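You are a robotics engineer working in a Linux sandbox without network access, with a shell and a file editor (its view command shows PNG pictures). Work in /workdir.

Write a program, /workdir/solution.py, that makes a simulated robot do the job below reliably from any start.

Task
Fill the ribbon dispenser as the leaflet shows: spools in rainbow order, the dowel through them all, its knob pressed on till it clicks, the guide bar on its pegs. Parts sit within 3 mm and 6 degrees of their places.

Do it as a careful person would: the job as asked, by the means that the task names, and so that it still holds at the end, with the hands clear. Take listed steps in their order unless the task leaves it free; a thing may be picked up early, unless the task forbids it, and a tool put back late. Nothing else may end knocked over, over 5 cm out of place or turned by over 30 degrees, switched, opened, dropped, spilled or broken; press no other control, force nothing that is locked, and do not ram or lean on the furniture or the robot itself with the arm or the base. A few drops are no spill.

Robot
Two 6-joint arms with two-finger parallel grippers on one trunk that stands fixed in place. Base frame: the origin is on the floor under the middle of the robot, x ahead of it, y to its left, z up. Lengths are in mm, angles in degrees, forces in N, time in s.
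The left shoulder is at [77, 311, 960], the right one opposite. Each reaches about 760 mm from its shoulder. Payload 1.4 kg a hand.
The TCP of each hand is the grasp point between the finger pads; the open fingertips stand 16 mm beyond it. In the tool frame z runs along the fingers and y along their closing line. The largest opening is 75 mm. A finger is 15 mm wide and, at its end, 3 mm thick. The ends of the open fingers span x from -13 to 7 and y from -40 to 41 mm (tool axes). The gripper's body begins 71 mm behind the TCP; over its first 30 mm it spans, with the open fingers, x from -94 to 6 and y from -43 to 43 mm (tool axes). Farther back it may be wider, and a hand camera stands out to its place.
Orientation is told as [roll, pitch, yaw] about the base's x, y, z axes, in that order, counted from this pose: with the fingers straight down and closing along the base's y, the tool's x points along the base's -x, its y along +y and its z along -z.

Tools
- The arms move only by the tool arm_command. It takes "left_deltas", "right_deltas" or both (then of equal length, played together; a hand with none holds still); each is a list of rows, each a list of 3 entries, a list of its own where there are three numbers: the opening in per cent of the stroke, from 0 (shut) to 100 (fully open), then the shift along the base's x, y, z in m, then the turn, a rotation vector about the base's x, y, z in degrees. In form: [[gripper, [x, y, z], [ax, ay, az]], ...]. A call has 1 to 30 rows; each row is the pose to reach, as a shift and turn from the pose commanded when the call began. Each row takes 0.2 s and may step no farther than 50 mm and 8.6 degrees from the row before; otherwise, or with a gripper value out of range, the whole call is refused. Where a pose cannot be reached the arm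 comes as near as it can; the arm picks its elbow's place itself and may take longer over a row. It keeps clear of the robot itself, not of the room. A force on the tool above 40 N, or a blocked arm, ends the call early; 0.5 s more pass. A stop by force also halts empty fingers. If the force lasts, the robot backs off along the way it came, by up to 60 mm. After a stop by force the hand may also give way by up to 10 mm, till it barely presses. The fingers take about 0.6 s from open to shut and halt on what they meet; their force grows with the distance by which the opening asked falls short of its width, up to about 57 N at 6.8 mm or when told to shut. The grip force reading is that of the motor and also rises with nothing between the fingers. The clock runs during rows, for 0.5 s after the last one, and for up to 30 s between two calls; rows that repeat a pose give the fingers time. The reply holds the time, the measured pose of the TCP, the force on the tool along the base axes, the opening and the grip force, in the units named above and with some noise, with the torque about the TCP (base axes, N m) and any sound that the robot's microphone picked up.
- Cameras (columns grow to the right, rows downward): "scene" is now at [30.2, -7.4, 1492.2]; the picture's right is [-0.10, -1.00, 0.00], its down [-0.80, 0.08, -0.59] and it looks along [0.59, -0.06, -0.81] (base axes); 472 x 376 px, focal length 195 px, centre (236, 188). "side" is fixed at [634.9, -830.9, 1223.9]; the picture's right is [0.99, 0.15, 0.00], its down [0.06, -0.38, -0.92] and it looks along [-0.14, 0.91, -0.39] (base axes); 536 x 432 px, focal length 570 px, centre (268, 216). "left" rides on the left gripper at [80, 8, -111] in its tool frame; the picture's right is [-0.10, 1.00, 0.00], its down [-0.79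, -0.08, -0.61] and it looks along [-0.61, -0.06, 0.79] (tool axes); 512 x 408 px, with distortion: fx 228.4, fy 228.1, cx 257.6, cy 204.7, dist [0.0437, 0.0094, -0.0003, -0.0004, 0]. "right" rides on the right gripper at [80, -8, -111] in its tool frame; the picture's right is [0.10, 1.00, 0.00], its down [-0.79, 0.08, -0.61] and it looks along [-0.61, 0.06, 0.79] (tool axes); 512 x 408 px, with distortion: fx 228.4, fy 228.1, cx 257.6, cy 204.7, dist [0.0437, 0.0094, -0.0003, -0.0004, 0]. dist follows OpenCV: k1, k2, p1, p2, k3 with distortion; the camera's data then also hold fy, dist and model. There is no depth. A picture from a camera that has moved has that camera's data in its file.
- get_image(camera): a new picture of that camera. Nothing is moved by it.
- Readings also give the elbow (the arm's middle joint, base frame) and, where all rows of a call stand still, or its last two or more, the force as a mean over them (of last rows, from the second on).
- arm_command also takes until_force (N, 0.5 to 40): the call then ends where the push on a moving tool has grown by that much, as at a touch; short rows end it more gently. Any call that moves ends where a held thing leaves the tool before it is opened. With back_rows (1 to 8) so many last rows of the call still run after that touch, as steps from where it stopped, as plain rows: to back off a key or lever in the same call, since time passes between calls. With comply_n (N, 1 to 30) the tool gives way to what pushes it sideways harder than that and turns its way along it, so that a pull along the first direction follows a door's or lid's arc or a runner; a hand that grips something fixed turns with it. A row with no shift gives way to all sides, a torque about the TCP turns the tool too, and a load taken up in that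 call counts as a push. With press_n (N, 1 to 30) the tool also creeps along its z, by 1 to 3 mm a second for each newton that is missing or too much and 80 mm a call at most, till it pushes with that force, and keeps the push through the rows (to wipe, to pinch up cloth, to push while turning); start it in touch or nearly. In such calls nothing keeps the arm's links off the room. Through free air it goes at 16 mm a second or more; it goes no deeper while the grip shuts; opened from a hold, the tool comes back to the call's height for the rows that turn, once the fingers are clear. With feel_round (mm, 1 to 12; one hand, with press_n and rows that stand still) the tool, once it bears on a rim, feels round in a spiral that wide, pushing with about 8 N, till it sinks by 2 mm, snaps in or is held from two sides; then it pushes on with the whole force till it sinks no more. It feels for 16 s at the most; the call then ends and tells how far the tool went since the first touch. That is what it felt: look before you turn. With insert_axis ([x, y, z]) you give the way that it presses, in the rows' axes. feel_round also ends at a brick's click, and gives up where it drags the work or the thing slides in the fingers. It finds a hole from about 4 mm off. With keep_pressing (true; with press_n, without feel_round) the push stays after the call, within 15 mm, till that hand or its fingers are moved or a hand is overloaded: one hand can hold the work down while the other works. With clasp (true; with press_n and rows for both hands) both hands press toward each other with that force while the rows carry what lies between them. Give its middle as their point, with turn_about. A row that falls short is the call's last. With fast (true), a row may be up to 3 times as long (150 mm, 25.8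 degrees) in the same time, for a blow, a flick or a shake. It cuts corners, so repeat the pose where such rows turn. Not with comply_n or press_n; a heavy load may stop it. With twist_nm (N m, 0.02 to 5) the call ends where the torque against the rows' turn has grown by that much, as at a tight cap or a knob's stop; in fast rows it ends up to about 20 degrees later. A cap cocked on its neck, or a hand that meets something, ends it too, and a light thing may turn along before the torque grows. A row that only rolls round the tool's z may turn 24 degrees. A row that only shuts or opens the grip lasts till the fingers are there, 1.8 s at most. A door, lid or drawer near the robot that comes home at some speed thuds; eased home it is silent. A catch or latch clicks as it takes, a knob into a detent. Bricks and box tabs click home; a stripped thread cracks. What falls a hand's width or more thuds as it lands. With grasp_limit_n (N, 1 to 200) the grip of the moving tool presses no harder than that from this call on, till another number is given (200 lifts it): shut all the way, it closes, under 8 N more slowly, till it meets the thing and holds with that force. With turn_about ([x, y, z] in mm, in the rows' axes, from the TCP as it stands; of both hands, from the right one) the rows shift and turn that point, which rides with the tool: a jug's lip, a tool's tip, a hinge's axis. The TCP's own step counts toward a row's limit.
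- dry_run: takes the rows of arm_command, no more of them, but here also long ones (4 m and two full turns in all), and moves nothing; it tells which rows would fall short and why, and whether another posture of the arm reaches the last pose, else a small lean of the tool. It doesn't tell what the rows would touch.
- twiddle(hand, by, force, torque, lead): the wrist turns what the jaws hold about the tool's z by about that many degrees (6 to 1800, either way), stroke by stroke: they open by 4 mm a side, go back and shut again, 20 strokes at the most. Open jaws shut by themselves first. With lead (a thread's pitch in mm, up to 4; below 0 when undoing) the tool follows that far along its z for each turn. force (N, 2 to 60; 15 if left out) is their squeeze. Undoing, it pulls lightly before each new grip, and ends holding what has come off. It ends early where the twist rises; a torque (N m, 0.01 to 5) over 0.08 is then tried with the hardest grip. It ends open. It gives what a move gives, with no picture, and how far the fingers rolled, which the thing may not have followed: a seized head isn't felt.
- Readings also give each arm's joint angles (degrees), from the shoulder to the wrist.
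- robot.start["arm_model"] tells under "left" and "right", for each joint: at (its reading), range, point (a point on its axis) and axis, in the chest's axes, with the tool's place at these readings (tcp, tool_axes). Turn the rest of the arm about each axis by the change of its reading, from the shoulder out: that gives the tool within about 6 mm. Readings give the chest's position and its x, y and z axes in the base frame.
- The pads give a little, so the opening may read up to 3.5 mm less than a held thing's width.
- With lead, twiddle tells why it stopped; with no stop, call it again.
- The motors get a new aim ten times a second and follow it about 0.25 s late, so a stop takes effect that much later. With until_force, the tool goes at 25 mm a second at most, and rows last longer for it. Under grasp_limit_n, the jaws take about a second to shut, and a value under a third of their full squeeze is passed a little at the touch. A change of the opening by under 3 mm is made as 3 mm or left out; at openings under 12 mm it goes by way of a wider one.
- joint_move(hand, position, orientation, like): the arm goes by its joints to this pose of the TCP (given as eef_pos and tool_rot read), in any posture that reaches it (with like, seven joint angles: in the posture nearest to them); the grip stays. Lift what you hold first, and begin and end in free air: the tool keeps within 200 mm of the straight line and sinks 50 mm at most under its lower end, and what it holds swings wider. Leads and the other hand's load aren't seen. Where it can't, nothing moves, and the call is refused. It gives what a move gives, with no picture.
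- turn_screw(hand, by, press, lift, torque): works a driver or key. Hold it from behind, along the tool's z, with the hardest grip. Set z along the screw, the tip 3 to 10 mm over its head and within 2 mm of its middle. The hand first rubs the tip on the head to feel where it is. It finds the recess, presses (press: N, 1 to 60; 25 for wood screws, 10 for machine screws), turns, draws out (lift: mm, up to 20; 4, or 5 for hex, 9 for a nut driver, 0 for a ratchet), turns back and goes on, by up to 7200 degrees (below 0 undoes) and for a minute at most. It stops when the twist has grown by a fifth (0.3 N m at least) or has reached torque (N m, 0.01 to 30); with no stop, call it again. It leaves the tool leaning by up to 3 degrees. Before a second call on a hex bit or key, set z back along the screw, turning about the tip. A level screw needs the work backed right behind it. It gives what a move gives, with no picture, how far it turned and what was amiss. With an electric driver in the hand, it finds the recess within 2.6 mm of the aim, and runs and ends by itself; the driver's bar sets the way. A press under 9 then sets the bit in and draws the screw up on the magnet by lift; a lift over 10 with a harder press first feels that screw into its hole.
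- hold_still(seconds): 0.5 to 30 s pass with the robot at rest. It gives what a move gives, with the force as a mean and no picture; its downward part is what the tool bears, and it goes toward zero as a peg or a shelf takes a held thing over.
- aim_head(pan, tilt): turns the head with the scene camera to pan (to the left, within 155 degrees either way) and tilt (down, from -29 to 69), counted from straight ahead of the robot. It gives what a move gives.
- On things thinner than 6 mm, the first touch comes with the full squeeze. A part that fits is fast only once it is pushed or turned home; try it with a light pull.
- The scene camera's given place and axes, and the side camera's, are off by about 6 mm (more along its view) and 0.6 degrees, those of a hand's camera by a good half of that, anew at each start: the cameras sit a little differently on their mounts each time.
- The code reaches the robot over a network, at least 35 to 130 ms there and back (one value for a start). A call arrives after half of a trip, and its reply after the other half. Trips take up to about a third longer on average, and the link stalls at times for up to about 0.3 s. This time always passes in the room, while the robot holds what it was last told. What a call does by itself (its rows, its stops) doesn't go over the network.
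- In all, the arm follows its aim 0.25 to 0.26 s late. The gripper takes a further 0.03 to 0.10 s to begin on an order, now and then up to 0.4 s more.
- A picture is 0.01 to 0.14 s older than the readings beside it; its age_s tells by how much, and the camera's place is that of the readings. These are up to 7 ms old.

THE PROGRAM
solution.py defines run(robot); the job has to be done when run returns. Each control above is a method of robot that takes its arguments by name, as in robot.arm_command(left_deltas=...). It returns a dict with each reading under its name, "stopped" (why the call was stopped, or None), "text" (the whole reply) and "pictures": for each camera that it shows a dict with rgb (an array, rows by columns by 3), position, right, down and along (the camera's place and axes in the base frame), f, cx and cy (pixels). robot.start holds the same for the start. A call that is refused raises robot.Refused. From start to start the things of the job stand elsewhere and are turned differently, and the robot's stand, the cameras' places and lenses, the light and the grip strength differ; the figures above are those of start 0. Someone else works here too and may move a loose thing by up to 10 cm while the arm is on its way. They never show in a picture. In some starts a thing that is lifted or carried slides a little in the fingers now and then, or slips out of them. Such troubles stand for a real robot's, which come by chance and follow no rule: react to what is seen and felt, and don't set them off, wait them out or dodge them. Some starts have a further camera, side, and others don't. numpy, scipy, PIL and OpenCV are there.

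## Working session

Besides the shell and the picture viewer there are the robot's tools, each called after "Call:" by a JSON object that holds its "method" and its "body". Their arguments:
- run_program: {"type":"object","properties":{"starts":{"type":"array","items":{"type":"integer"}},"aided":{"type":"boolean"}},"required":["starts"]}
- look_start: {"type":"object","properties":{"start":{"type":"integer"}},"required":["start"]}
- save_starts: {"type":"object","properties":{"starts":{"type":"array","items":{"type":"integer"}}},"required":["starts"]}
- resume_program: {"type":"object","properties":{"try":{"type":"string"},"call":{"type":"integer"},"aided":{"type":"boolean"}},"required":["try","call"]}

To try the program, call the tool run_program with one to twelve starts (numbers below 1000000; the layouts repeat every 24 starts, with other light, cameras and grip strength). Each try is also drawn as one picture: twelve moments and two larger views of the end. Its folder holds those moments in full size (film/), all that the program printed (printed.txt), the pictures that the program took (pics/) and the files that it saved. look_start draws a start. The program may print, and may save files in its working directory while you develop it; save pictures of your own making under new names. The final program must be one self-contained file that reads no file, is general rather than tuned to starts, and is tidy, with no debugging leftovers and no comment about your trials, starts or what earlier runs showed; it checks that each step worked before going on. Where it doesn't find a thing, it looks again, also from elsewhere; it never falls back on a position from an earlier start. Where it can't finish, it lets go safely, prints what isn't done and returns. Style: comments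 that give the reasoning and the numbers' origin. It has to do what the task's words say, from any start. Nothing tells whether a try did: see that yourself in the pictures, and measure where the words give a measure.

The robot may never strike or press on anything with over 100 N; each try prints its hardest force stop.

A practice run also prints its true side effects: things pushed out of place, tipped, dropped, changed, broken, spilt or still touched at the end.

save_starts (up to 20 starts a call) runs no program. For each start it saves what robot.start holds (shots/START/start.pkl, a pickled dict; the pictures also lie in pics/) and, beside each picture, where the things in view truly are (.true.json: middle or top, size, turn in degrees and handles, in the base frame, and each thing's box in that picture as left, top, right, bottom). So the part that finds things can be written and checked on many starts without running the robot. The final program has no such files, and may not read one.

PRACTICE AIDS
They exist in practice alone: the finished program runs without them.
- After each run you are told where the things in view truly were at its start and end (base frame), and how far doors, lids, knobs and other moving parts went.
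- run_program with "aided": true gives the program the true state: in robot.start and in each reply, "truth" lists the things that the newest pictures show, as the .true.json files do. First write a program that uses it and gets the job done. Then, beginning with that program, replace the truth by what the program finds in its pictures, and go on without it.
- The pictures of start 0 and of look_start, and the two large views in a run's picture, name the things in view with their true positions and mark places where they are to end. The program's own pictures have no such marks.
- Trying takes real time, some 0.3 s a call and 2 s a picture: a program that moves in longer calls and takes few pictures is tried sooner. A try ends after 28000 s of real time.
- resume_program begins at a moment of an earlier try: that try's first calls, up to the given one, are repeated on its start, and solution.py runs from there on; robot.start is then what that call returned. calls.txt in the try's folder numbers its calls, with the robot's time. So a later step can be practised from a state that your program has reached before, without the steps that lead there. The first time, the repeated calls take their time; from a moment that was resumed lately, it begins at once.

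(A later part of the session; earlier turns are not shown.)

```bash
cd /workdir && ls -la . s x runs && wc -l s/*.py x/*.py && cat s/a_base.py s/b_shapes.py
```

```text
.:
total 256
drwxr-xr-x 10 agent agent  4096 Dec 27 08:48 .
drwxr-xr-x 22 root  root   4096 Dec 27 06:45 ..
-rw-r--r--  1 agent agent  1524 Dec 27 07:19 armfit.py
-rw-r--r--  1 agent agent 13379 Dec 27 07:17 ba.pkl
-rw-r--r--  1 agent agent  3228 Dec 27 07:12 ba.py
-rw-r--r--  1 agent agent 13362 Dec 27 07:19 ba2.pkl
-rw-r--r--  1 agent agent   344 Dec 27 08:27 build.py
-rw-r--r--  1 agent agent 10652 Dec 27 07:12 cams.pkl
-rw-r--r--  1 agent agent  3152 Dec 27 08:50 core.py
-rw-r--r--  1 agent agent   450 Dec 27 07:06 crop.py
-rw-r--r--  1 agent agent   621 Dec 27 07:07 dev.py
-rw-r--r--  1 agent agent  9225 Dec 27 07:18 devmodels.py
-rw-r--r--  1 agent agent   756 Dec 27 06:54 kin0.py
-rw-r--r--  1 agent agent 49528 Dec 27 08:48 layouts.pkl
-rw-r--r--  1 agent agent   694 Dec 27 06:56 mont.py
drwxr-xr-x  2 agent agent  4096 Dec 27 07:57 old
drwxr-xr-x  2 agent agent  4096 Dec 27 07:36 pics
drwxr-xr-x 18 agent agent  4096 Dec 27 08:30 runs
drwxr-xr-x  2 agent agent  4096 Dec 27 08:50 s
drwxr-xr-x 26 agent agent  4096 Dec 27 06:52 shots
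-rw-r--r--  1 agent agent 61428 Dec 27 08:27 solution.py
drwxr-xr-x  2 agent agent  4096 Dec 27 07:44 src
drwxr-xr-x  3 agent agent  4096 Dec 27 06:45 start0
-rw-r--r--  1 agent agent  1305 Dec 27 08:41 t.py
-rw-r--r--  1 agent agent   639 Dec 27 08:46 t2.py
-rw-r--r--  1 agent agent   960 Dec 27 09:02 t3.py
-rw-r--r--  1 agent agent   866 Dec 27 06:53 tab.py
drwxr-xr-x  2 agent agent  4096 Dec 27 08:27 x

runs:
total 72
drwxr-xr-x 18 agent agent 4096 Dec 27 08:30 .
drwxr-xr-x 10 agent agent 4096 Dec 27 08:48 ..
drwxr-xr-x  3 agent agent 4096 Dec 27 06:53 003_start2
drwxr-xr-x  4 agent agent 4096 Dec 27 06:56 004_start0
drwxr-xr-x  4 agent agent 4096 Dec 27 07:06 005_start0
drwxr-xr-x  4 agent agent 4096 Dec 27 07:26 006_start0
drwxr-xr-x  4 agent agent 4096 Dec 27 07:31 007_start0
drwxr-xr-x  4 agent agent 4096 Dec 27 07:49 008_start0
drwxr-xr-x  4 agent agent 4096 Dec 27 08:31 009_start1
drwxr-xr-x  4 agent agent 4096 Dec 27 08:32 009_start16
drwxr-xr-x  4 agent agent 4096 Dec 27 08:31 009_start19
drwxr-xr-x  4 agent agent 4096 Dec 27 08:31 009_start2
drwxr-xr-x  4 agent agent 4096 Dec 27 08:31 009_start3
drwxr-xr-x  4 agent agent 4096 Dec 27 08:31 009_start4
drwxr-xr-x  4 agent agent 4096 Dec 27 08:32 009_start5
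drwxr-xr-x  4 agent agent 4096 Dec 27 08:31 009_start6
drwxr-xr-x  4 agent agent 4096 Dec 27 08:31 009_start8
drwxr-xr-x  4 agent agent 4096 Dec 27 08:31 009_start9

s:
total 88
drwxr-xr-x  2 agent agent  4096 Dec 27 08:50 .
drwxr-xr-x 10 agent agent  4096 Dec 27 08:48 ..
-rw-r--r--  1 agent agent  6626 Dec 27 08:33 a_base.py
-rw-r--r--  1 agent agent 12759 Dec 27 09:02 b_shapes.py
-rw-r--r--  1 agent agent  7290 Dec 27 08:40 c_picture.py
-rw-r--r--  1 agent agent 24985 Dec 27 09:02 d_world.py
-rw-r--r--  1 agent agent  3628 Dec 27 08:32 e_rig.py
-rw-r--r--  1 agent agent  7028 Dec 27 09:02 f_room.py
-rw-r--r--  1 agent agent  5536 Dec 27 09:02 g_grasps.py

x:
total 16
drwxr-xr-x  2 agent agent 4096 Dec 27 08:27 .
drwxr-xr-x 10 agent agent 4096 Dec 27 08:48 ..
-rw-r--r--  1 agent agent 1045 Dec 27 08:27 collect.py
-rw-r--r--  1 agent agent  543 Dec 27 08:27 log.py
  169 s/a_base.py
  242 s/b_shapes.py
  128 s/c_picture.py
  416 s/d_world.py
   73 s/e_rig.py
  126 s/f_room.py
   93 s/g_grasps.py
   21 x/collect.py
   11 x/log.py
 1279 total
"""Fill the ribbon dispenser: six spools, the dowel, its knob and the guide bar.

The arms' readings are off by millimetres and degrees, while the fits are about a millimetre wide.
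So the program matches solid models of the parts to the hand cameras' pictures, and one Kalman
filter holds the places of the parts together with the errors of both arms. Every move is planned
in that filter's frame, and every step is looked at before the next begins.

Lengths are in mm and angles in degrees; a pose is a 4 x 4 matrix, and most functions take stacks.
"""
import copy
import functools
import itertools

import cv2
import numpy as np
from scipy.spatial import ConvexHull
from scipy.spatial.transform import Rotation

X, Y, Z = np.eye(3)
TABLE_Z = 740.0


class Failed(Exception):
    """A step did not work; the message says what was seen or felt."""


# ---------------------------------------------------------------------------------------- poses

def norm(v):
    return np.linalg.norm(v, axis=-1)


def unit(v):
    return np.asarray(v, float) / (norm(v)[..., None] + 1e-12)


def pose(rotation=np.eye(3), place=(0, 0, 0)):
    place = np.asarray(place, float)
    T = np.zeros(np.broadcast_shapes(rotation.shape[:-2], place.shape[:-1]) + (4, 4))
    T[..., :3, :3], T[..., :3, 3], T[..., 3, 3] = rotation, place, 1
    return T


def shift(place):
    return pose(place=place)


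def turn(vector, place=(0, 0, 0)):
    """The pose of a rotation vector."""
    vector = np.asarray(vector, float)
    matrix = Rotation.from_rotvec(vector.reshape(-1, 3), degrees=True).as_matrix()
    return pose(matrix.reshape(vector.shape + (3,)), place)


def turns(axis, angles):
    return turn(np.multiply.outer(np.asarray(angles, float), axis))


def turn_of(T):
    vector = Rotation.from_matrix(T[..., :3, :3].reshape(-1, 3, 3)).as_rotvec(degrees=True)
    return vector.reshape(T.shape[:-2] + (3,))


def twist(six):
    """The pose of six numbers: a shift and a rotation vector."""
    return turn(six[..., 3:], six[..., :3])


def twist_of(T):
    return np.concatenate([T[..., :3, 3], turn_of(T)], -1)


def inv(T):
    back = np.swapaxes(T[..., :3, :3], -1, -2)
    return pose(back, -(back @ T[..., :3, 3:])[..., 0])


def apply(T, points):
    points = np.asarray(points, float)
    if points.ndim == 1:
        return T[..., :3, :3] @ points + T[..., :3, 3]
    return points @ np.swapaxes(T[..., :3, :3], -1, -2) + T[..., None, :3, 3]


def moved(T, by):
    """T shifted along the axes of the frame that it is given in."""
    return shift(by) @ T


def angle(a, b):
    return np.degrees(np.arccos(np.clip((unit(a) * unit(b)).sum(-1), -1, 1)))


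# ----------------------------------------------------------------------------------------- arms
# The chain of robot.start["arm_model"] with all joints at zero, without its idle third joint.

SIDE = {'left': 1.0, 'right': -1.0}
OTHER = {'left': 'right', 'right': 'left'}
FOOT = {hand: np.array([60, 300 * side, 960]) for hand, side in SIDE.items()}
JOINT_POINTS = np.array([[0, 0, 0], [20, 0, 0], [20, 0, 264], [-40, 0, 509], [-40, 0, 583], [-40, 0, 583.0]])
WRIST = np.array([-44, 0, -166.3])  # where the last two axes meet, in the tool frame
LOW = np.array([-148, -88, 16, -88, 2, -118.0])  # below 16 degrees the elbow is stretched straight
HIGH = np.array([173, 118, 175, 88, 178, 118.0])
FINGERS_DOWN = pose(np.diag([-1.0, 1.0, -1.0]))
# The hand cameras' given places and axes (right, down, along), in the tool frame.
LENS = {hand: turn(5.6 * side * Z, [80.3, 8 * side, -111.1]) @ turn(-37.75 * Y) @ turn(90 * Z) for hand, side in SIDE.items()}
# Friction holds each joint so many degrees behind its command (measured by moving to and fro).
LAG = np.array([0.22, 0.38, 0.25, 0.22, 0.3, 0.22])


def joint_axes(hand):
    return np.array([-SIDE[hand] * Z, Y, Y, Y, -SIDE[hand] * X, Y])


def links(hand, q):
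    """How far each of the six links has moved from its place at zero."""
    steps = turn(q[..., None] * joint_axes(hand))
    points = FOOT[hand] + JOINT_POINTS
    steps[..., :3, 3] = points - (steps[..., :3, :3] @ points[..., None])[..., 0]
    return np.stack(list(itertools.accumulate(np.moveaxis(steps, -3, 0), np.matmul)), -3)


def tool_at(hand, q):
    at_zero = turn(SIDE[hand] * 90 * X, FOOT[hand] + JOINT_POINTS[5]) @ shift(-WRIST)
    return links(hand, q)[..., 5, :, :] @ at_zero


def joint_places(hand, moves):
    return (moves[..., :3, :3] @ (FOOT[hand] + JOINT_POINTS)[..., None])[..., 0] + moves[..., :3, 3]


def joints_at(hand, T):
    """The joint angles for a pose, elbow up. Beyond its reach the elbow falls below its range."""
    side, x, z = SIDE[hand], T[..., :3, 0], T[..., :3, 2]
    wrist = apply(T, WRIST) - FOOT[hand]
    out = unit(wrist * [1, 1, 0])
    pitch = np.arctan2((z * out).sum(-1), z[..., 2]) % (2 * np.pi)
    far, high = (wrist * out).sum(-1) - 20 - 74 * np.sin(pitch), wrist[..., 2] - 74 * np.cos(pitch)
    upper, fore, crook, span = 264.0, np.hypot(245, 60), np.arctan2(60, 245), np.hypot(far, high)
    elbow = np.arccos(np.clip((span ** 2 - upper ** 2 - fore ** 2) / (2 * upper * fore), -1, 1))
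    shoulder = np.arctan2(far, high) - np.arctan2(fore * np.sin(elbow), upper + fore * np.cos(elbow))
    unrolled = out * np.cos(pitch)[..., None] - Z * np.sin(pitch)[..., None]
    q = np.degrees(np.stack([
        -side * np.arctan2(out[..., 1], out[..., 0]), shoulder, elbow + crook, pitch - shoulder - elbow - crook,
        np.arccos(np.clip(-side * (z * np.cross(Z, out)).sum(-1), -1, 1)),
        -side * np.arctan2((np.cross(unrolled, x) * z).sum(-1), (unrolled * x).sum(-1))], -1))
    q[..., 2] -= np.maximum(span - upper - fore, 0)
    return q


def leeway(q):
    """Degrees to the nearest joint limit. The elbow's count a third: near the stretch they are worth
    little reach. The wrist's last two axes fall in line at the ends of the fifth joint's range."""
    return (np.minimum(q - LOW, HIGH - q) * [1, 1, 0.33, 1, 0.5, 1]).min(-1)


def joint_loads(hand, q):
    """Gravity's torque on each joint (N m), from rough masses at the elbow, the wrist and the gripper."""
    moves = links(hand, q)
    places = joint_places(hand, moves)
    axes = (moves[..., :3, :3] @ joint_axes(hand)[..., None])[..., 0]
    gripper = apply(moves[..., 5, :, :], FOOT[hand] + JOINT_POINTS[5] + [9, -66 * SIDE[hand], 0])
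    loads = 0
    for place, kg, joints in ((places[..., 2, :], 1.3, 2), (places[..., 3, :], 1.15, 3), (gripper, 0.9, 6)):
        moment = np.cross(place[..., None, :] - places, -9.81e-3 * kg * Z)
        loads = loads + (moment * axes).sum(-1) * (np.arange(6) < joints)
    return loads


# --------------------------------------------------------------------------------------- shapes
# A paint is known by its chroma (see chroma()), which shade and highlights change little.

RAINBOW = ['red', 'orange', 'yellow', 'green', 'blue', 'purple']
PAINTS = {'table': (0.1, 0.03), 'white': (0.035, 0), 'hole': (0.04, 0), 'black': (0.04, 0), 'wood': (0.2, 0.025),
          'teak': (0.26, -0.03), 'beech': (0.185, 0.035), 'teal': (-0.23, 0.245), 'pink': (0.19, -0.275),
          'red': (0.38, -0.32), 'orange': (0.41, -0.1), 'yellow': (0.37, 0.175), 'green': (0.07, 0.38),
          'blue': (-0.28, -0.1), 'purple': (-0.08, -0.245)}
PAINT = {name: i for i, name in enumerate(PAINTS)}
CHROMA = np.array(list(PAINTS.values()))


class Solid:
    """A convex body: what lies behind some planes and, if it has a round, within a cylinder."""

    def __init__(self, paint, planes, corners, round_=None):
        self.paint, self.planes, self.round = PAINT[paint], planes, round_
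        self.middle = corners.mean(0)
        self.size = norm(corners - self.middle).max()

    def depth(self, eye, rays):
        """How far each ray goes before it enters; infinite where it misses."""
        slope = rays @ self.planes[:, :3].T
        at = -(self.planes[:, :3] @ eye + self.planes[:, 3]) / np.where(slope == 0, 1e-12, slope)
        enter, leave = np.where(slope < 0, at, -np.inf).max(1), np.where(slope >= 0, at, np.inf).min(1)
        if self.round:
            across, centre, radius = self.round
            start, way = (eye - centre) * across, rays * across
            square = (way ** 2).sum(1) + 1e-12
            nearest = -(way @ start) / square
            half = np.sqrt(np.maximum(nearest ** 2 - (start @ start - radius ** 2) / square, 0))
            enter, leave = np.maximum(enter, nearest - half), np.minimum(leave, nearest + half)
        return np.where((enter < leave) & (enter > 0), enter, np.inf)

    def distance(self, points):
        """Negative inside; beyond a corner it tells less than the true distance, which is the safe side."""
        distance = (points @ self.planes[:, :3].T + self.planes[:, 3]).max(-1)
        if self.round:
            across, centre, radius = self.round
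            distance = np.maximum(distance, norm((points - centre) * across) - radius)
        return distance


class Shape:
    """Solids, and points every 3 mm on the edges that a picture may show."""

    def __init__(self):
        self.solids = []
        self.edges = np.zeros((0, 4, 3))  # point, direction, the normals of the two faces
        self.spines = np.zeros((0, 7))  # point on a cylinder's axis, the axis, the radius
        self.corners = np.zeros((0, 3))

    def skin(self):
        """Points on the surface, one in each cube of 7 mm."""
        sides = [self.spines[:, :3] + self.spines[:, 6:] * np.cross(self.spines[:, 3:6], way) for way in (Y, -Y, Z, -Z)]
        points = np.vstack([self.edges[:, 0], *sides])
        points = points[self.distance(points) > -0.1]
        return points[np.unique(points // 7, axis=0, return_index=True)[1]]

    def hull(self, paint, corners):
        corners = np.array(corners, float)
        hull = ConvexHull(corners)
        self.solids.append(Solid(paint, np.unique(hull.equations.round(6), axis=0), corners))
        self.corners = np.vstack([self.corners, corners])
        for i, k in np.ndindex(hull.neighbors.shape):
            j = hull.neighbors[i, k]
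            one, two = hull.equations[[i, j], :3]
            if i < j and one @ two < 0.99:
                a, b = corners[np.delete(hull.simplices[i], k)]
                self.add_edges([(a + (b - a) * t, unit(b - a), one, two) for t in self.spaced(norm(b - a))])
        return self

    def box(self, paint, x, y, z):
        return self.hull(paint, list(itertools.product(x, y, z)))

    def cylinder(self, paint, radius, ends, centre=(0, 0, 0), axis=X):
        centre, across = np.array(centre, float), np.roll(axis, 1)
        outward = turns(axis, 360 * self.spaced(max(2 * np.pi * radius, 36)))[:, :3, :3] @ across
        low, high = sorted(ends)
        rims = np.vstack([centre + radius * outward + end * axis for end in (low, high)])
        planes = np.array([[*axis, -high - centre @ axis], [*-axis, low + centre @ axis]])
        self.solids.append(Solid(paint, planes, rims, (1 - axis, centre, radius)))
        self.corners = np.vstack([self.corners, rims[::2]])
        for end, face in ((low, -axis), (high, axis)):
            self.add_edges([(centre + radius * out + end * axis, np.cross(axis, out), out, face) for out in outward])
        if high - low > 3:
            spine = [[*centre + (low + (high - low) * t) * axis, *axis, radius] for t in self.spaced(high - low)]
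            self.spines = np.vstack([self.spines, spine])
        return self

    def trough(self, paint, half_length, inner, outer, middle, floor):
        """Two rails along x whose slopes run from the inner (y, z) up to the outer one."""
        for side in (-1, 1):
            profile = [inner, outer, (inner[0], floor), (outer[0], floor)]
            self.hull(paint, [(x, middle + side * y, z) for x in (-half_length, half_length) for y, z in profile])
        return self

    def add_edges(self, edges):
        self.edges = np.concatenate([self.edges, edges])

    @staticmethod
    def spaced(length):
        count = max(1, round(length / 3))
        return (np.arange(count) + 0.5) / count

    def outline(self, eye):
        """Points and directions on the edges that face an eye, and on the cylinders' silhouettes."""
        facing = (self.edges[:, 2:] * unit(eye - self.edges[:, :1])).sum(-1).max(1) > 0.03
        centre, axis, radius = np.split(self.spines, [3, 6], axis=1)
        sight = eye - centre
        sight -= axis * (sight * axis).sum(1, keepdims=True)
        cos = np.minimum(radius / (norm(sight)[:, None] + 1e-9), 1)
        near, aside = centre + radius * cos * unit(sight), radius * np.sqrt(1 - cos ** 2) * np.cross(axis, unit(sight))
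        return (np.vstack([self.edges[facing, 0], near + aside, near - aside]),
                np.vstack([self.edges[facing, 1], axis, axis]))

    def distance(self, points, within=40.0):
        """Each point's distance from the shape, or `within` where it is more than that."""
        result = np.zeros(points.shape[:-1]) + within
        low, high = self.corners.min(0), self.corners.max(0)
        near = (np.abs(points - (low + high) / 2) - (high - low) / 2).max(-1) < within
        if near.any():
            points = points[near]
            result[near] = np.min([result[near]] + [solid.distance(points) for solid in self.solids], 0)
        return result


def cast(eye, rays, scene):
    """The depth, paint and owner's name of what each ray meets; scene maps names to (shape, pose)."""
    depth = (TABLE_Z - eye[2]) / np.minimum(rays[:, 2], -1e-3)
    paint, owner = np.zeros(len(rays), int), np.full(len(rays), 'table', object)
    mean = unit(rays.mean(0))
    spread = angle(rays, mean).max()
    for name, (shape, T) in scene.items():
        start, ways = apply(inv(T), eye), rays @ T[:3, :3]
        for solid in shape.solids:
            sight = solid.middle - start
            far = norm(sight)
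            if far > solid.size and angle(sight, mean @ T[:3, :3]) > spread + np.degrees(np.arcsin(solid.size / far)):
                continue
            near = np.flatnonzero(far ** 2 - (ways @ sight) ** 2 < solid.size ** 2)
            reached = solid.depth(start, ways[near])
            first = reached < depth[near]
            depth[near[first]], paint[near[first]], owner[near[first]] = reached[first], solid.paint, name
    return depth, paint, owner


# The kit's sizes were measured in close pictures from many sides. The cradle's frame lies on the
# table under its middle; x runs along the dowel to the viewer's right, y away from the pegs.
# Spools, dowel and knob have their axes along x; the dowel's origin is the middle of its head.
BORE = np.array([0, 11, 37.2])  # the line through the holes of the cradle's two end plates
PLATE = (82, 92)  # inner and outer face of an end plate
DOWEL_TIP = -206.0


def cradle_shape():
    shape = Shape().box('white', (-92, 92), (-45, 45), (0, 8)).trough('wood', 82, (9.9, 9.8), (22.8, 20), 11, 8)
    for side in (-1, 1):
        faces = side * np.array(PLATE)
        shape.box('white', faces, (-19, 41), (8, BORE[2])).cylinder('white', 30, faces, BORE)
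        shape.cylinder('hole', 5.35, faces + side * np.array([-0.05, 0.05]), BORE)
        shape.cylinder('wood', 3, (8, 17.7), (70 * side, -35, 0), Z)
    for x in range(-56, 57, 28):
        ridge = [(-2, 8), (2, 8), (2, 26.2), (0, 28.6), (-2, 26.2)]
        shape.hull('wood', [(x + dx, y, z) for y in (-9, 31) for dx, z in ridge])
    return shape


def spool_shape(colour):
    shape = Shape().cylinder(colour, 26, (-9.55, 9.55))
    for side in (-1, 1):
        shape.cylinder('white', 27, (side * 9.55, side * 11.1))
        for layer, (paint, radius) in enumerate([(colour, 20.65), ('white', 12.1), (colour, 7.1)], 1):
            shape.cylinder(paint, radius, (side * 11.1, side * (11.1 + 0.02 * layer)))
    return shape


def head_shape():
    """The knob and the dowel's head: 22 across, 20 long, with broken edges."""
    return Shape().cylinder('teal', 11, (-9, 9)).cylinder('teal', 10, (-9.9, 9.9))


def bar_shape():
    shape = Shape().box('pink', (-92, 92), (-8, 8), (-10, 10))
    for x in range(-70, 71, 28):
        shape.box('white', (x - 9.1, x + 9.1), (-5.1, 5.1), (9.98, 10.05))
    return shape


def rest_shape():
    """The dowel's rest, in the frame of the dowel that lies on it."""
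    shape = Shape().box('teak', (-166, -36), (-16, 16), (-19, -14))
    for x, side in itertools.product((-161, -41), (-1, 1)):
        profile = [(0, -14), (16, -14), (16, 2.6), (8, 2.6), (0, -5.4)]
        shape.hull('teak', [(x + dx, side * y, z) for dx in (-5, 5) for y, z in profile])
    return shape


SHAPES = {'cradle': cradle_shape(), **{colour: spool_shape(colour) for colour in RAINBOW}, 'bar': bar_shape(),
          'dowel': head_shape().cylinder('beech', 4.5, (-194, -9.9)).cylinder('beech', 3.4, (DOWEL_TIP, -194)),
          'knob': head_shape().cylinder('hole', 3.5, (9.9, 9.95))}
# What a part first lies in, in that part's frame: a spool's share of its holder, the dowel's rest.
HOLDER = Shape().box('wood', (-26, 26), (-26, 26), (-34, -31)).trough('wood', 26, (6.8, -31), (22.4, -16), 0, -32)
BEDS = {**{colour: HOLDER for colour in RAINBOW}, 'dowel': rest_shape()}
PLATFORM = Shape().box('black', (-90, 162), (-440, 440), (797, 860))  # the slab that carries the arms

# Where the leaflet puts each part, in the cradle's frame. A spool lies 0.8 mm below the plates' holes.
HOMES = {**{colour: shift(BORE + [28 * i - 70, 0, -0.8]) for i, colour in enumerate(RAINBOW)},
         'dowel': shift(BORE + 102 * X), 'knob': shift(BORE - 102 * X), 'bar': shift([0, -35, 18])}

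# A finger is a wedge. At each z of the tool: its back edge, its front edge (x) and its thickness.
FINGER = np.array([[16, -7, 2, 2.0], [9, -13, 6.5, 3], [0, -19.5, 6.5, 4.5], [-20, -32, 6.5, 9], [-46, -52, 6.5, 21],
                   [-68, -92, 6.5, 21]])
# Its outline as the hand's own camera sees it: x, y beyond the inner face, z.
FINGER_OUTLINE = np.array([[-44.2, 0, -40], [-31.6, 0, -20], [-19.3, 0, 0], [-10.3, 0, 10], [-7, 0.3, 15.6], [2, 1.2, 18.3],
                           [6.5, 1.7, 10], [6.5, 3.2, 0], [6.5, 7.7, -20], [6.5, 19.7, -46]])
STROKE = 75.0


@functools.lru_cache(maxsize=100)
def gripper_shape(opening):
    shape = Shape().box('black', (-94, 8), (-45, 45), (-101, -68)).cylinder('black', 32, (-200, -101), (-44, 0, 0), Z)
    for side, levels in itertools.product((-1, 1), zip(FINGER, FINGER[1:])):
        shape.hull('black', [(x, side * (opening / 2 + y), z) for z, back, front, thick in levels
                             for x in (back, front) for y in (0, thick)])
    return shape.box('black', (-20, 98), (-22, 22), (-150, -112))


@functools.lru_cache(maxsize=100)
def gripper_balls(opening):
    """Points with radii (the fourth column) that cover the gripper, closest at the fingertips."""
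    balls = []
    for z in (16, 12, 8, 3, -3, -10, -20, -32, -46, -66):
        back, front, thick = (np.interp(-z, -FINGER[:, 0], FINGER[:, i]) for i in (1, 2, 3))
        for x in np.linspace(back, front, 3 if z > 5 else 4):
            balls += [(x, side * (opening / 2 + y), z, 0) for side in (-1, 1) for y in (0, thick)]
    balls += [(x, y, -80, 16) for x in (-80, -56, -32, -8) for y in (-30, 0, 30)]
    balls += [(-44, 0, z, 40) for z in (-115, -166)] + [(x, 0, -135, 10) for x in (10, 35, 60)]
    return np.array(balls + [(86, 0, -122, 28)])
```

```bash
cd /workdir && cat s/c_picture.py s/e_rig.py
```

```text
# ------------------------------------------------------------------------------------- pictures

GRIPPER_TINT = np.array([1.06, 1, 0.935])  # the colours are balanced so that the gripper's black has this tint


def chroma(rgb):
    total = rgb.sum(-1) + 12
    red, green, blue = np.moveaxis(rgb, -1, 0)
    return np.stack([(red - blue) / total, (2 * green - red - blue) / total], -1)


def unlike(seen, expected, room=0):
    """Below 1 where a chroma may be the expected one. Shade and gloss pale a colour, but hardly turn its hue."""
    colour, off = expected - CHROMA[PAINT['black']], seen - expected
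    paler = (off * unit(colour)).sum(-1) ** 2
    hue = (off ** 2).sum(-1) - paler
    return paler / (0.042 + 0.33 * norm(colour) + room) ** 2 + hue / (0.042 + 0.09 * norm(colour) + room) ** 2


def sample(image, uv):
    """The image between its pixels. The points are folded into rows, as remap takes no long ones."""
    flat = np.asarray(uv, np.float32).reshape(-1, 2)
    rows = np.vstack([flat, np.zeros((256 - len(flat) % 256, 2), np.float32)]).reshape(-1, 256, 2)
    values = cv2.remap(image, rows, None, cv2.INTER_LINEAR, borderMode=cv2.BORDER_REPLICATE)
    return values.reshape(-1, *image.shape[2:])[:len(flat)].reshape(*uv.shape[:-1], *image.shape[2:])


def steepest(profiles):
    """Where in each row of colours, sampled every half pixel, the change is, counted from its middle."""
    way = unit(profiles[:, -3:].mean(1) - profiles[:, :3].mean(1))
    weight = np.maximum((np.diff(profiles, axis=1) * way[:, None]).sum(-1), 0) ** 2 * [0.3, 0.7, 1, 1, 1, 1, 0.7, 0.3]
    return (weight * (np.arange(8) - 3.5) / 2).sum(1) / (weight.sum(1) + 1e-9)


class Picture:
    """A hand camera's picture. Points and rays are in the camera's frame."""

    def __init__(self, hand, data):
        self.hand, self.rgb = hand, data['rgb'].astype(np.float32)
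        self.size = np.array(self.rgb.shape[1::-1])
        # The given centre counts from the first pixel's corner, OpenCV from its middle.
        self.matrix = np.array([[data['f'], 0, data['cx'] - 0.5], [0, data.get('fy', data['f']), data['cy'] - 0.5], [0, 0, 1]])
        self.dist = np.array(data.get('dist', np.zeros(5)), float)
        self.chroma = self.light = self.blind = None

    def project(self, points):
        x, y = np.moveaxis(np.clip(points[..., :2] / np.maximum(points[..., 2:], 1), -3, 3), -1, 0)
        k1, k2, p1, p2, k3 = self.dist
        r2 = x * x + y * y
        grow = 1 + r2 * (k1 + r2 * (k2 + r2 * k3))
        bent = np.stack([x * grow + 2 * p1 * x * y + p2 * (r2 + 2 * x * x), y * grow + p1 * (r2 + 2 * y * y) + 2 * p2 * x * y], -1)
        return bent * np.diag(self.matrix)[:2] + self.matrix[:2, 2]

    def rays(self, uv):
        xy = cv2.undistortPoints(np.array(uv, float).reshape(-1, 1, 2), self.matrix, self.dist).reshape(-1, 2)
        return unit(np.c_[xy, np.ones(len(xy))])

    def grid(self, pitch, low=(0, 0), high=(np.inf, np.inf)):
        spans = [np.arange(a, b, pitch) for a, b in zip(np.maximum(low, 0), np.minimum(high, self.size))]
        return np.stack(np.meshgrid(*spans), -1)

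    def balance(self, gains, black, inner, outer):
        """Sets the colours, and the brightness in units of the gripper's. Blind are the picture's frame, the
        gripper's model (inner), and whatever is black near it (outer), each with its blurred edge."""
        self.rgb *= gains
        soft = cv2.GaussianBlur(self.rgb, (0, 0), 0.7)
        self.chroma, self.light = chroma(soft), soft.mean(-1) / np.float32(black)
        black = outer & (self.light < 1.6) & (norm(self.chroma - CHROMA[PAINT['black']]) < 0.05)
        blind = inner | cv2.morphologyEx(black.astype(np.uint8), cv2.MORPH_OPEN, np.ones((5, 5)))
        blind[:2] = blind[-2:] = blind[:, :2] = blind[:, -2:] = 1
        self.blind = cv2.dilate(blind, np.ones((5, 5))).astype(np.float32)

    def sees(self, points):
        return (sample(self.blind, self.project(points)) == 0) & (points[..., 2] > 40)

    def across(self, points, directions):
        """The pixels of edge points, and the unit vectors across the edges there."""
        uv = self.project(points)
        along = unit(self.project(points + 0.1 * directions) - uv)
        return uv, np.c_[along[:, 1], -along[:, 0]]

    def profiles(self, uv, normal, reach):
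        steps = np.arange(-reach - 2, reach + 2.01, 0.5)
        line, along = uv[:, None] + steps[:, None] * normal[:, None], normal[:, None, ::-1] * [1, -1]
        return steps[4:-4], np.mean([sample(self.rgb, line + aside * along) for aside in (-0.8, 0, 0.8)], 0)

    def best_edges(self, offsets, profiles, score, reach):
        """The best score in each row, with a liking for the near ones; and whether it is an edge at all."""
        best = (np.minimum(score, 1 + 0.1 * score) * np.exp(-0.5 * (offsets / (reach + 0.5)) ** 2)).argmax(1)
        rows = np.arange(len(best))
        found = (score[rows, best] > 0.25) & (best > 0) & (best < len(offsets) - 1)
        return offsets[best] + steepest(profiles[rows[:, None], best[:, None] + np.arange(9)]), found

    def paint_edges(self, uv, normal, before, after, reach):
        """How far along each normal the one paint gives way to the other.

        The search goes by chroma, so that shadows' edges don't count; only holes are told by darkness."""
        offsets, rgb = self.profiles(uv, normal, reach)
        seen = np.concatenate([chroma(rgb), 0.12 * np.log(rgb.mean(-1, keepdims=True) + 10)], -1)
        change = np.c_[CHROMA[after] - CHROMA[before], 0.07 * (1.0 * (before == PAINT['hole']) - (after == PAINT['hole']))]
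        size = norm(change)[:, None]
        score = ((seen[:, 6:-2] - seen[:, 2:-6]) * change[:, None]).sum(-1) / size ** 2
        for paint, near, far in ((before, seen[:, 1:-7], seen[:, :-8]), (after, seen[:, 7:-1], seen[:, 8:])):
            score *= np.exp(-0.35 * unlike((near + far)[..., :2] / 2, CHROMA[paint, None], 0.15 * size))
        return self.best_edges(offsets, rgb, score, reach)

    def finger_edges(self, uv, normal, reach):
        """How far along each normal the black of a finger ends."""
        offsets, rgb = self.profiles(uv, normal, reach)
        light = np.log(rgb.mean(-1) + 8)
        even = np.abs(light[:, 1:-7] - light[:, :1]) < 0.3
        return self.best_edges(offsets, rgb, 1.5 * (light[:, 6:-2] - light[:, 2:-6]) * even, reach)

    def misfit(self, uv, expected, room):
        """0 where a pixel has the expected chroma, up to 1 where it has not, and a half where it can't tell."""
        seen, hidden = np.split(sample(np.dstack([self.chroma, self.blind]), uv), [2], -1)
        return np.where(hidden[..., 0] > 0, 0.5, np.minimum(unlike(seen, expected, room), 1))

    def blobs(self, paint):
        """The middle pixel and the area of each patch of a paint."""
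        mask = (unlike(self.chroma, CHROMA[PAINT[paint]]) < (0.7 if paint == 'white' else 1.2)) & (self.blind == 0)
        mask &= self.light > (1.7 if paint == 'white' else 0.5)
        mask = cv2.morphologyEx(mask.astype(np.uint8), cv2.MORPH_OPEN, np.ones((2, 2)))
        mask = cv2.morphologyEx(mask, cv2.MORPH_CLOSE, np.ones((7, 7)))
        _, _, stats, middles = cv2.connectedComponentsWithStats(mask)
        return middles[1:], stats[1:, cv2.CC_STAT_AREA]


# ------------------------------------------------------------------------------------------ rig

class Dropped(Failed):
    """A part has left the fingers."""


class Rig:
    """The robot's calls. Paths are given as joint readings; every reply goes into the world."""

    def __init__(self, robot):
        self.robot, self.reply = robot, robot.start
        self.aim = {hand: self.reading(hand) for hand in SIDE}  # the commanded pose, which no reply tells
        self.grip = {hand: STROKE for hand in SIDE}
        self.world = World(self.aim)
        self.pictures = {hand: Picture(hand, robot.start['pictures'][hand]) for hand in SIDE}

    def reading(self, hand):
        rotation = Rotation.from_euler('xyz', self.reply[hand + '_tool_rot'], degrees=True).as_matrix()
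        return pose(rotation, self.reply[hand + '_eef_pos']) @ FINGERS_DOWN

    def force(self, hand):
        return np.array(self.reply.get(hand + '_mean force', self.reply[hand + '_wrist_force']))

    def lead(self, hand, path):
        """Commands that run ahead of a path by the joints' lag, and the way each joint goes last."""
        way, commands = self.world.way[hand], []
        for step, q in zip(np.diff(path, axis=0, prepend=[self.world.q[hand]]), path):
            way = np.clip(way + step / 0.12, -1, 1)
            commands.append(q + LAG * way)
        return tool_at(hand, np.array(commands)), way

    def command(self, aims, ways, **options):
        """One call. `aims` holds a stack of poses for each hand that takes part."""
        count, rows = max(map(len, aims.values())), {}
        for hand, poses in aims.items():
            poses = poses[np.minimum(np.arange(count), len(poses) - 1)]
            shifts, spins = (poses - self.aim[hand])[:, :3, 3] / 1000, turn_of(poses @ inv(self.aim[hand]))
            rows[hand + '_deltas'] = [[100 * self.grip[hand] / STROKE, a.tolist(), b.tolist()] for a, b in zip(shifts, spins)]
        try:
            self.reply = self.robot.arm_command(**rows, **options)
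        except self.robot.Refused as refusal:
            raise Failed(f'a move was refused: {refusal}') from None
        for hand in SIDE:
            self.world.arm_moved(hand, joints_at(hand, self.reading(hand)), ways.get(hand, self.world.way[hand]))
            self.world.opening[hand] = self.reply[hand + '_opening']
        for hand, poses in aims.items():
            self.aim[hand] = poses[-1]
            if self.reply['stopped'] or 'press_n' in options:
                self.aim[hand] = tool_at(hand, self.world.q[hand] + LAG * self.world.way[hand])
        return self.reply['stopped']

    def follow(self, hand, path, **options):
        """Leads a hand along a path. Returns why it was stopped, if it was."""
        while len(path):
            # A call has 30 rows at most, and beyond a quarter turn their rotation vectors spread apart.
            within = np.cumprod(norm(turn_of(inv(self.aim[hand]) @ tool_at(hand, path[:29]))) < 90).sum()
            part, path = np.split(path, [max(within, 1)])
            commands, way = self.lead(hand, part)
            stopped = self.command({hand: commands[[*range(len(part)), -1]]}, {hand: way}, **options)
            if stopped:
                return stopped
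        return None

    def set_grip(self, hand, opening, **options):
        self.grip[hand] = min(opening, STROKE)
        self.command({hand: self.aim[hand][None]}, {}, **options)
        return self.world.opening[hand]

    def picture(self, hand):
        self.pictures[hand] = Picture(hand, self.robot.get_image(camera=hand)['pictures'][hand])
        return self.pictures[hand]
```

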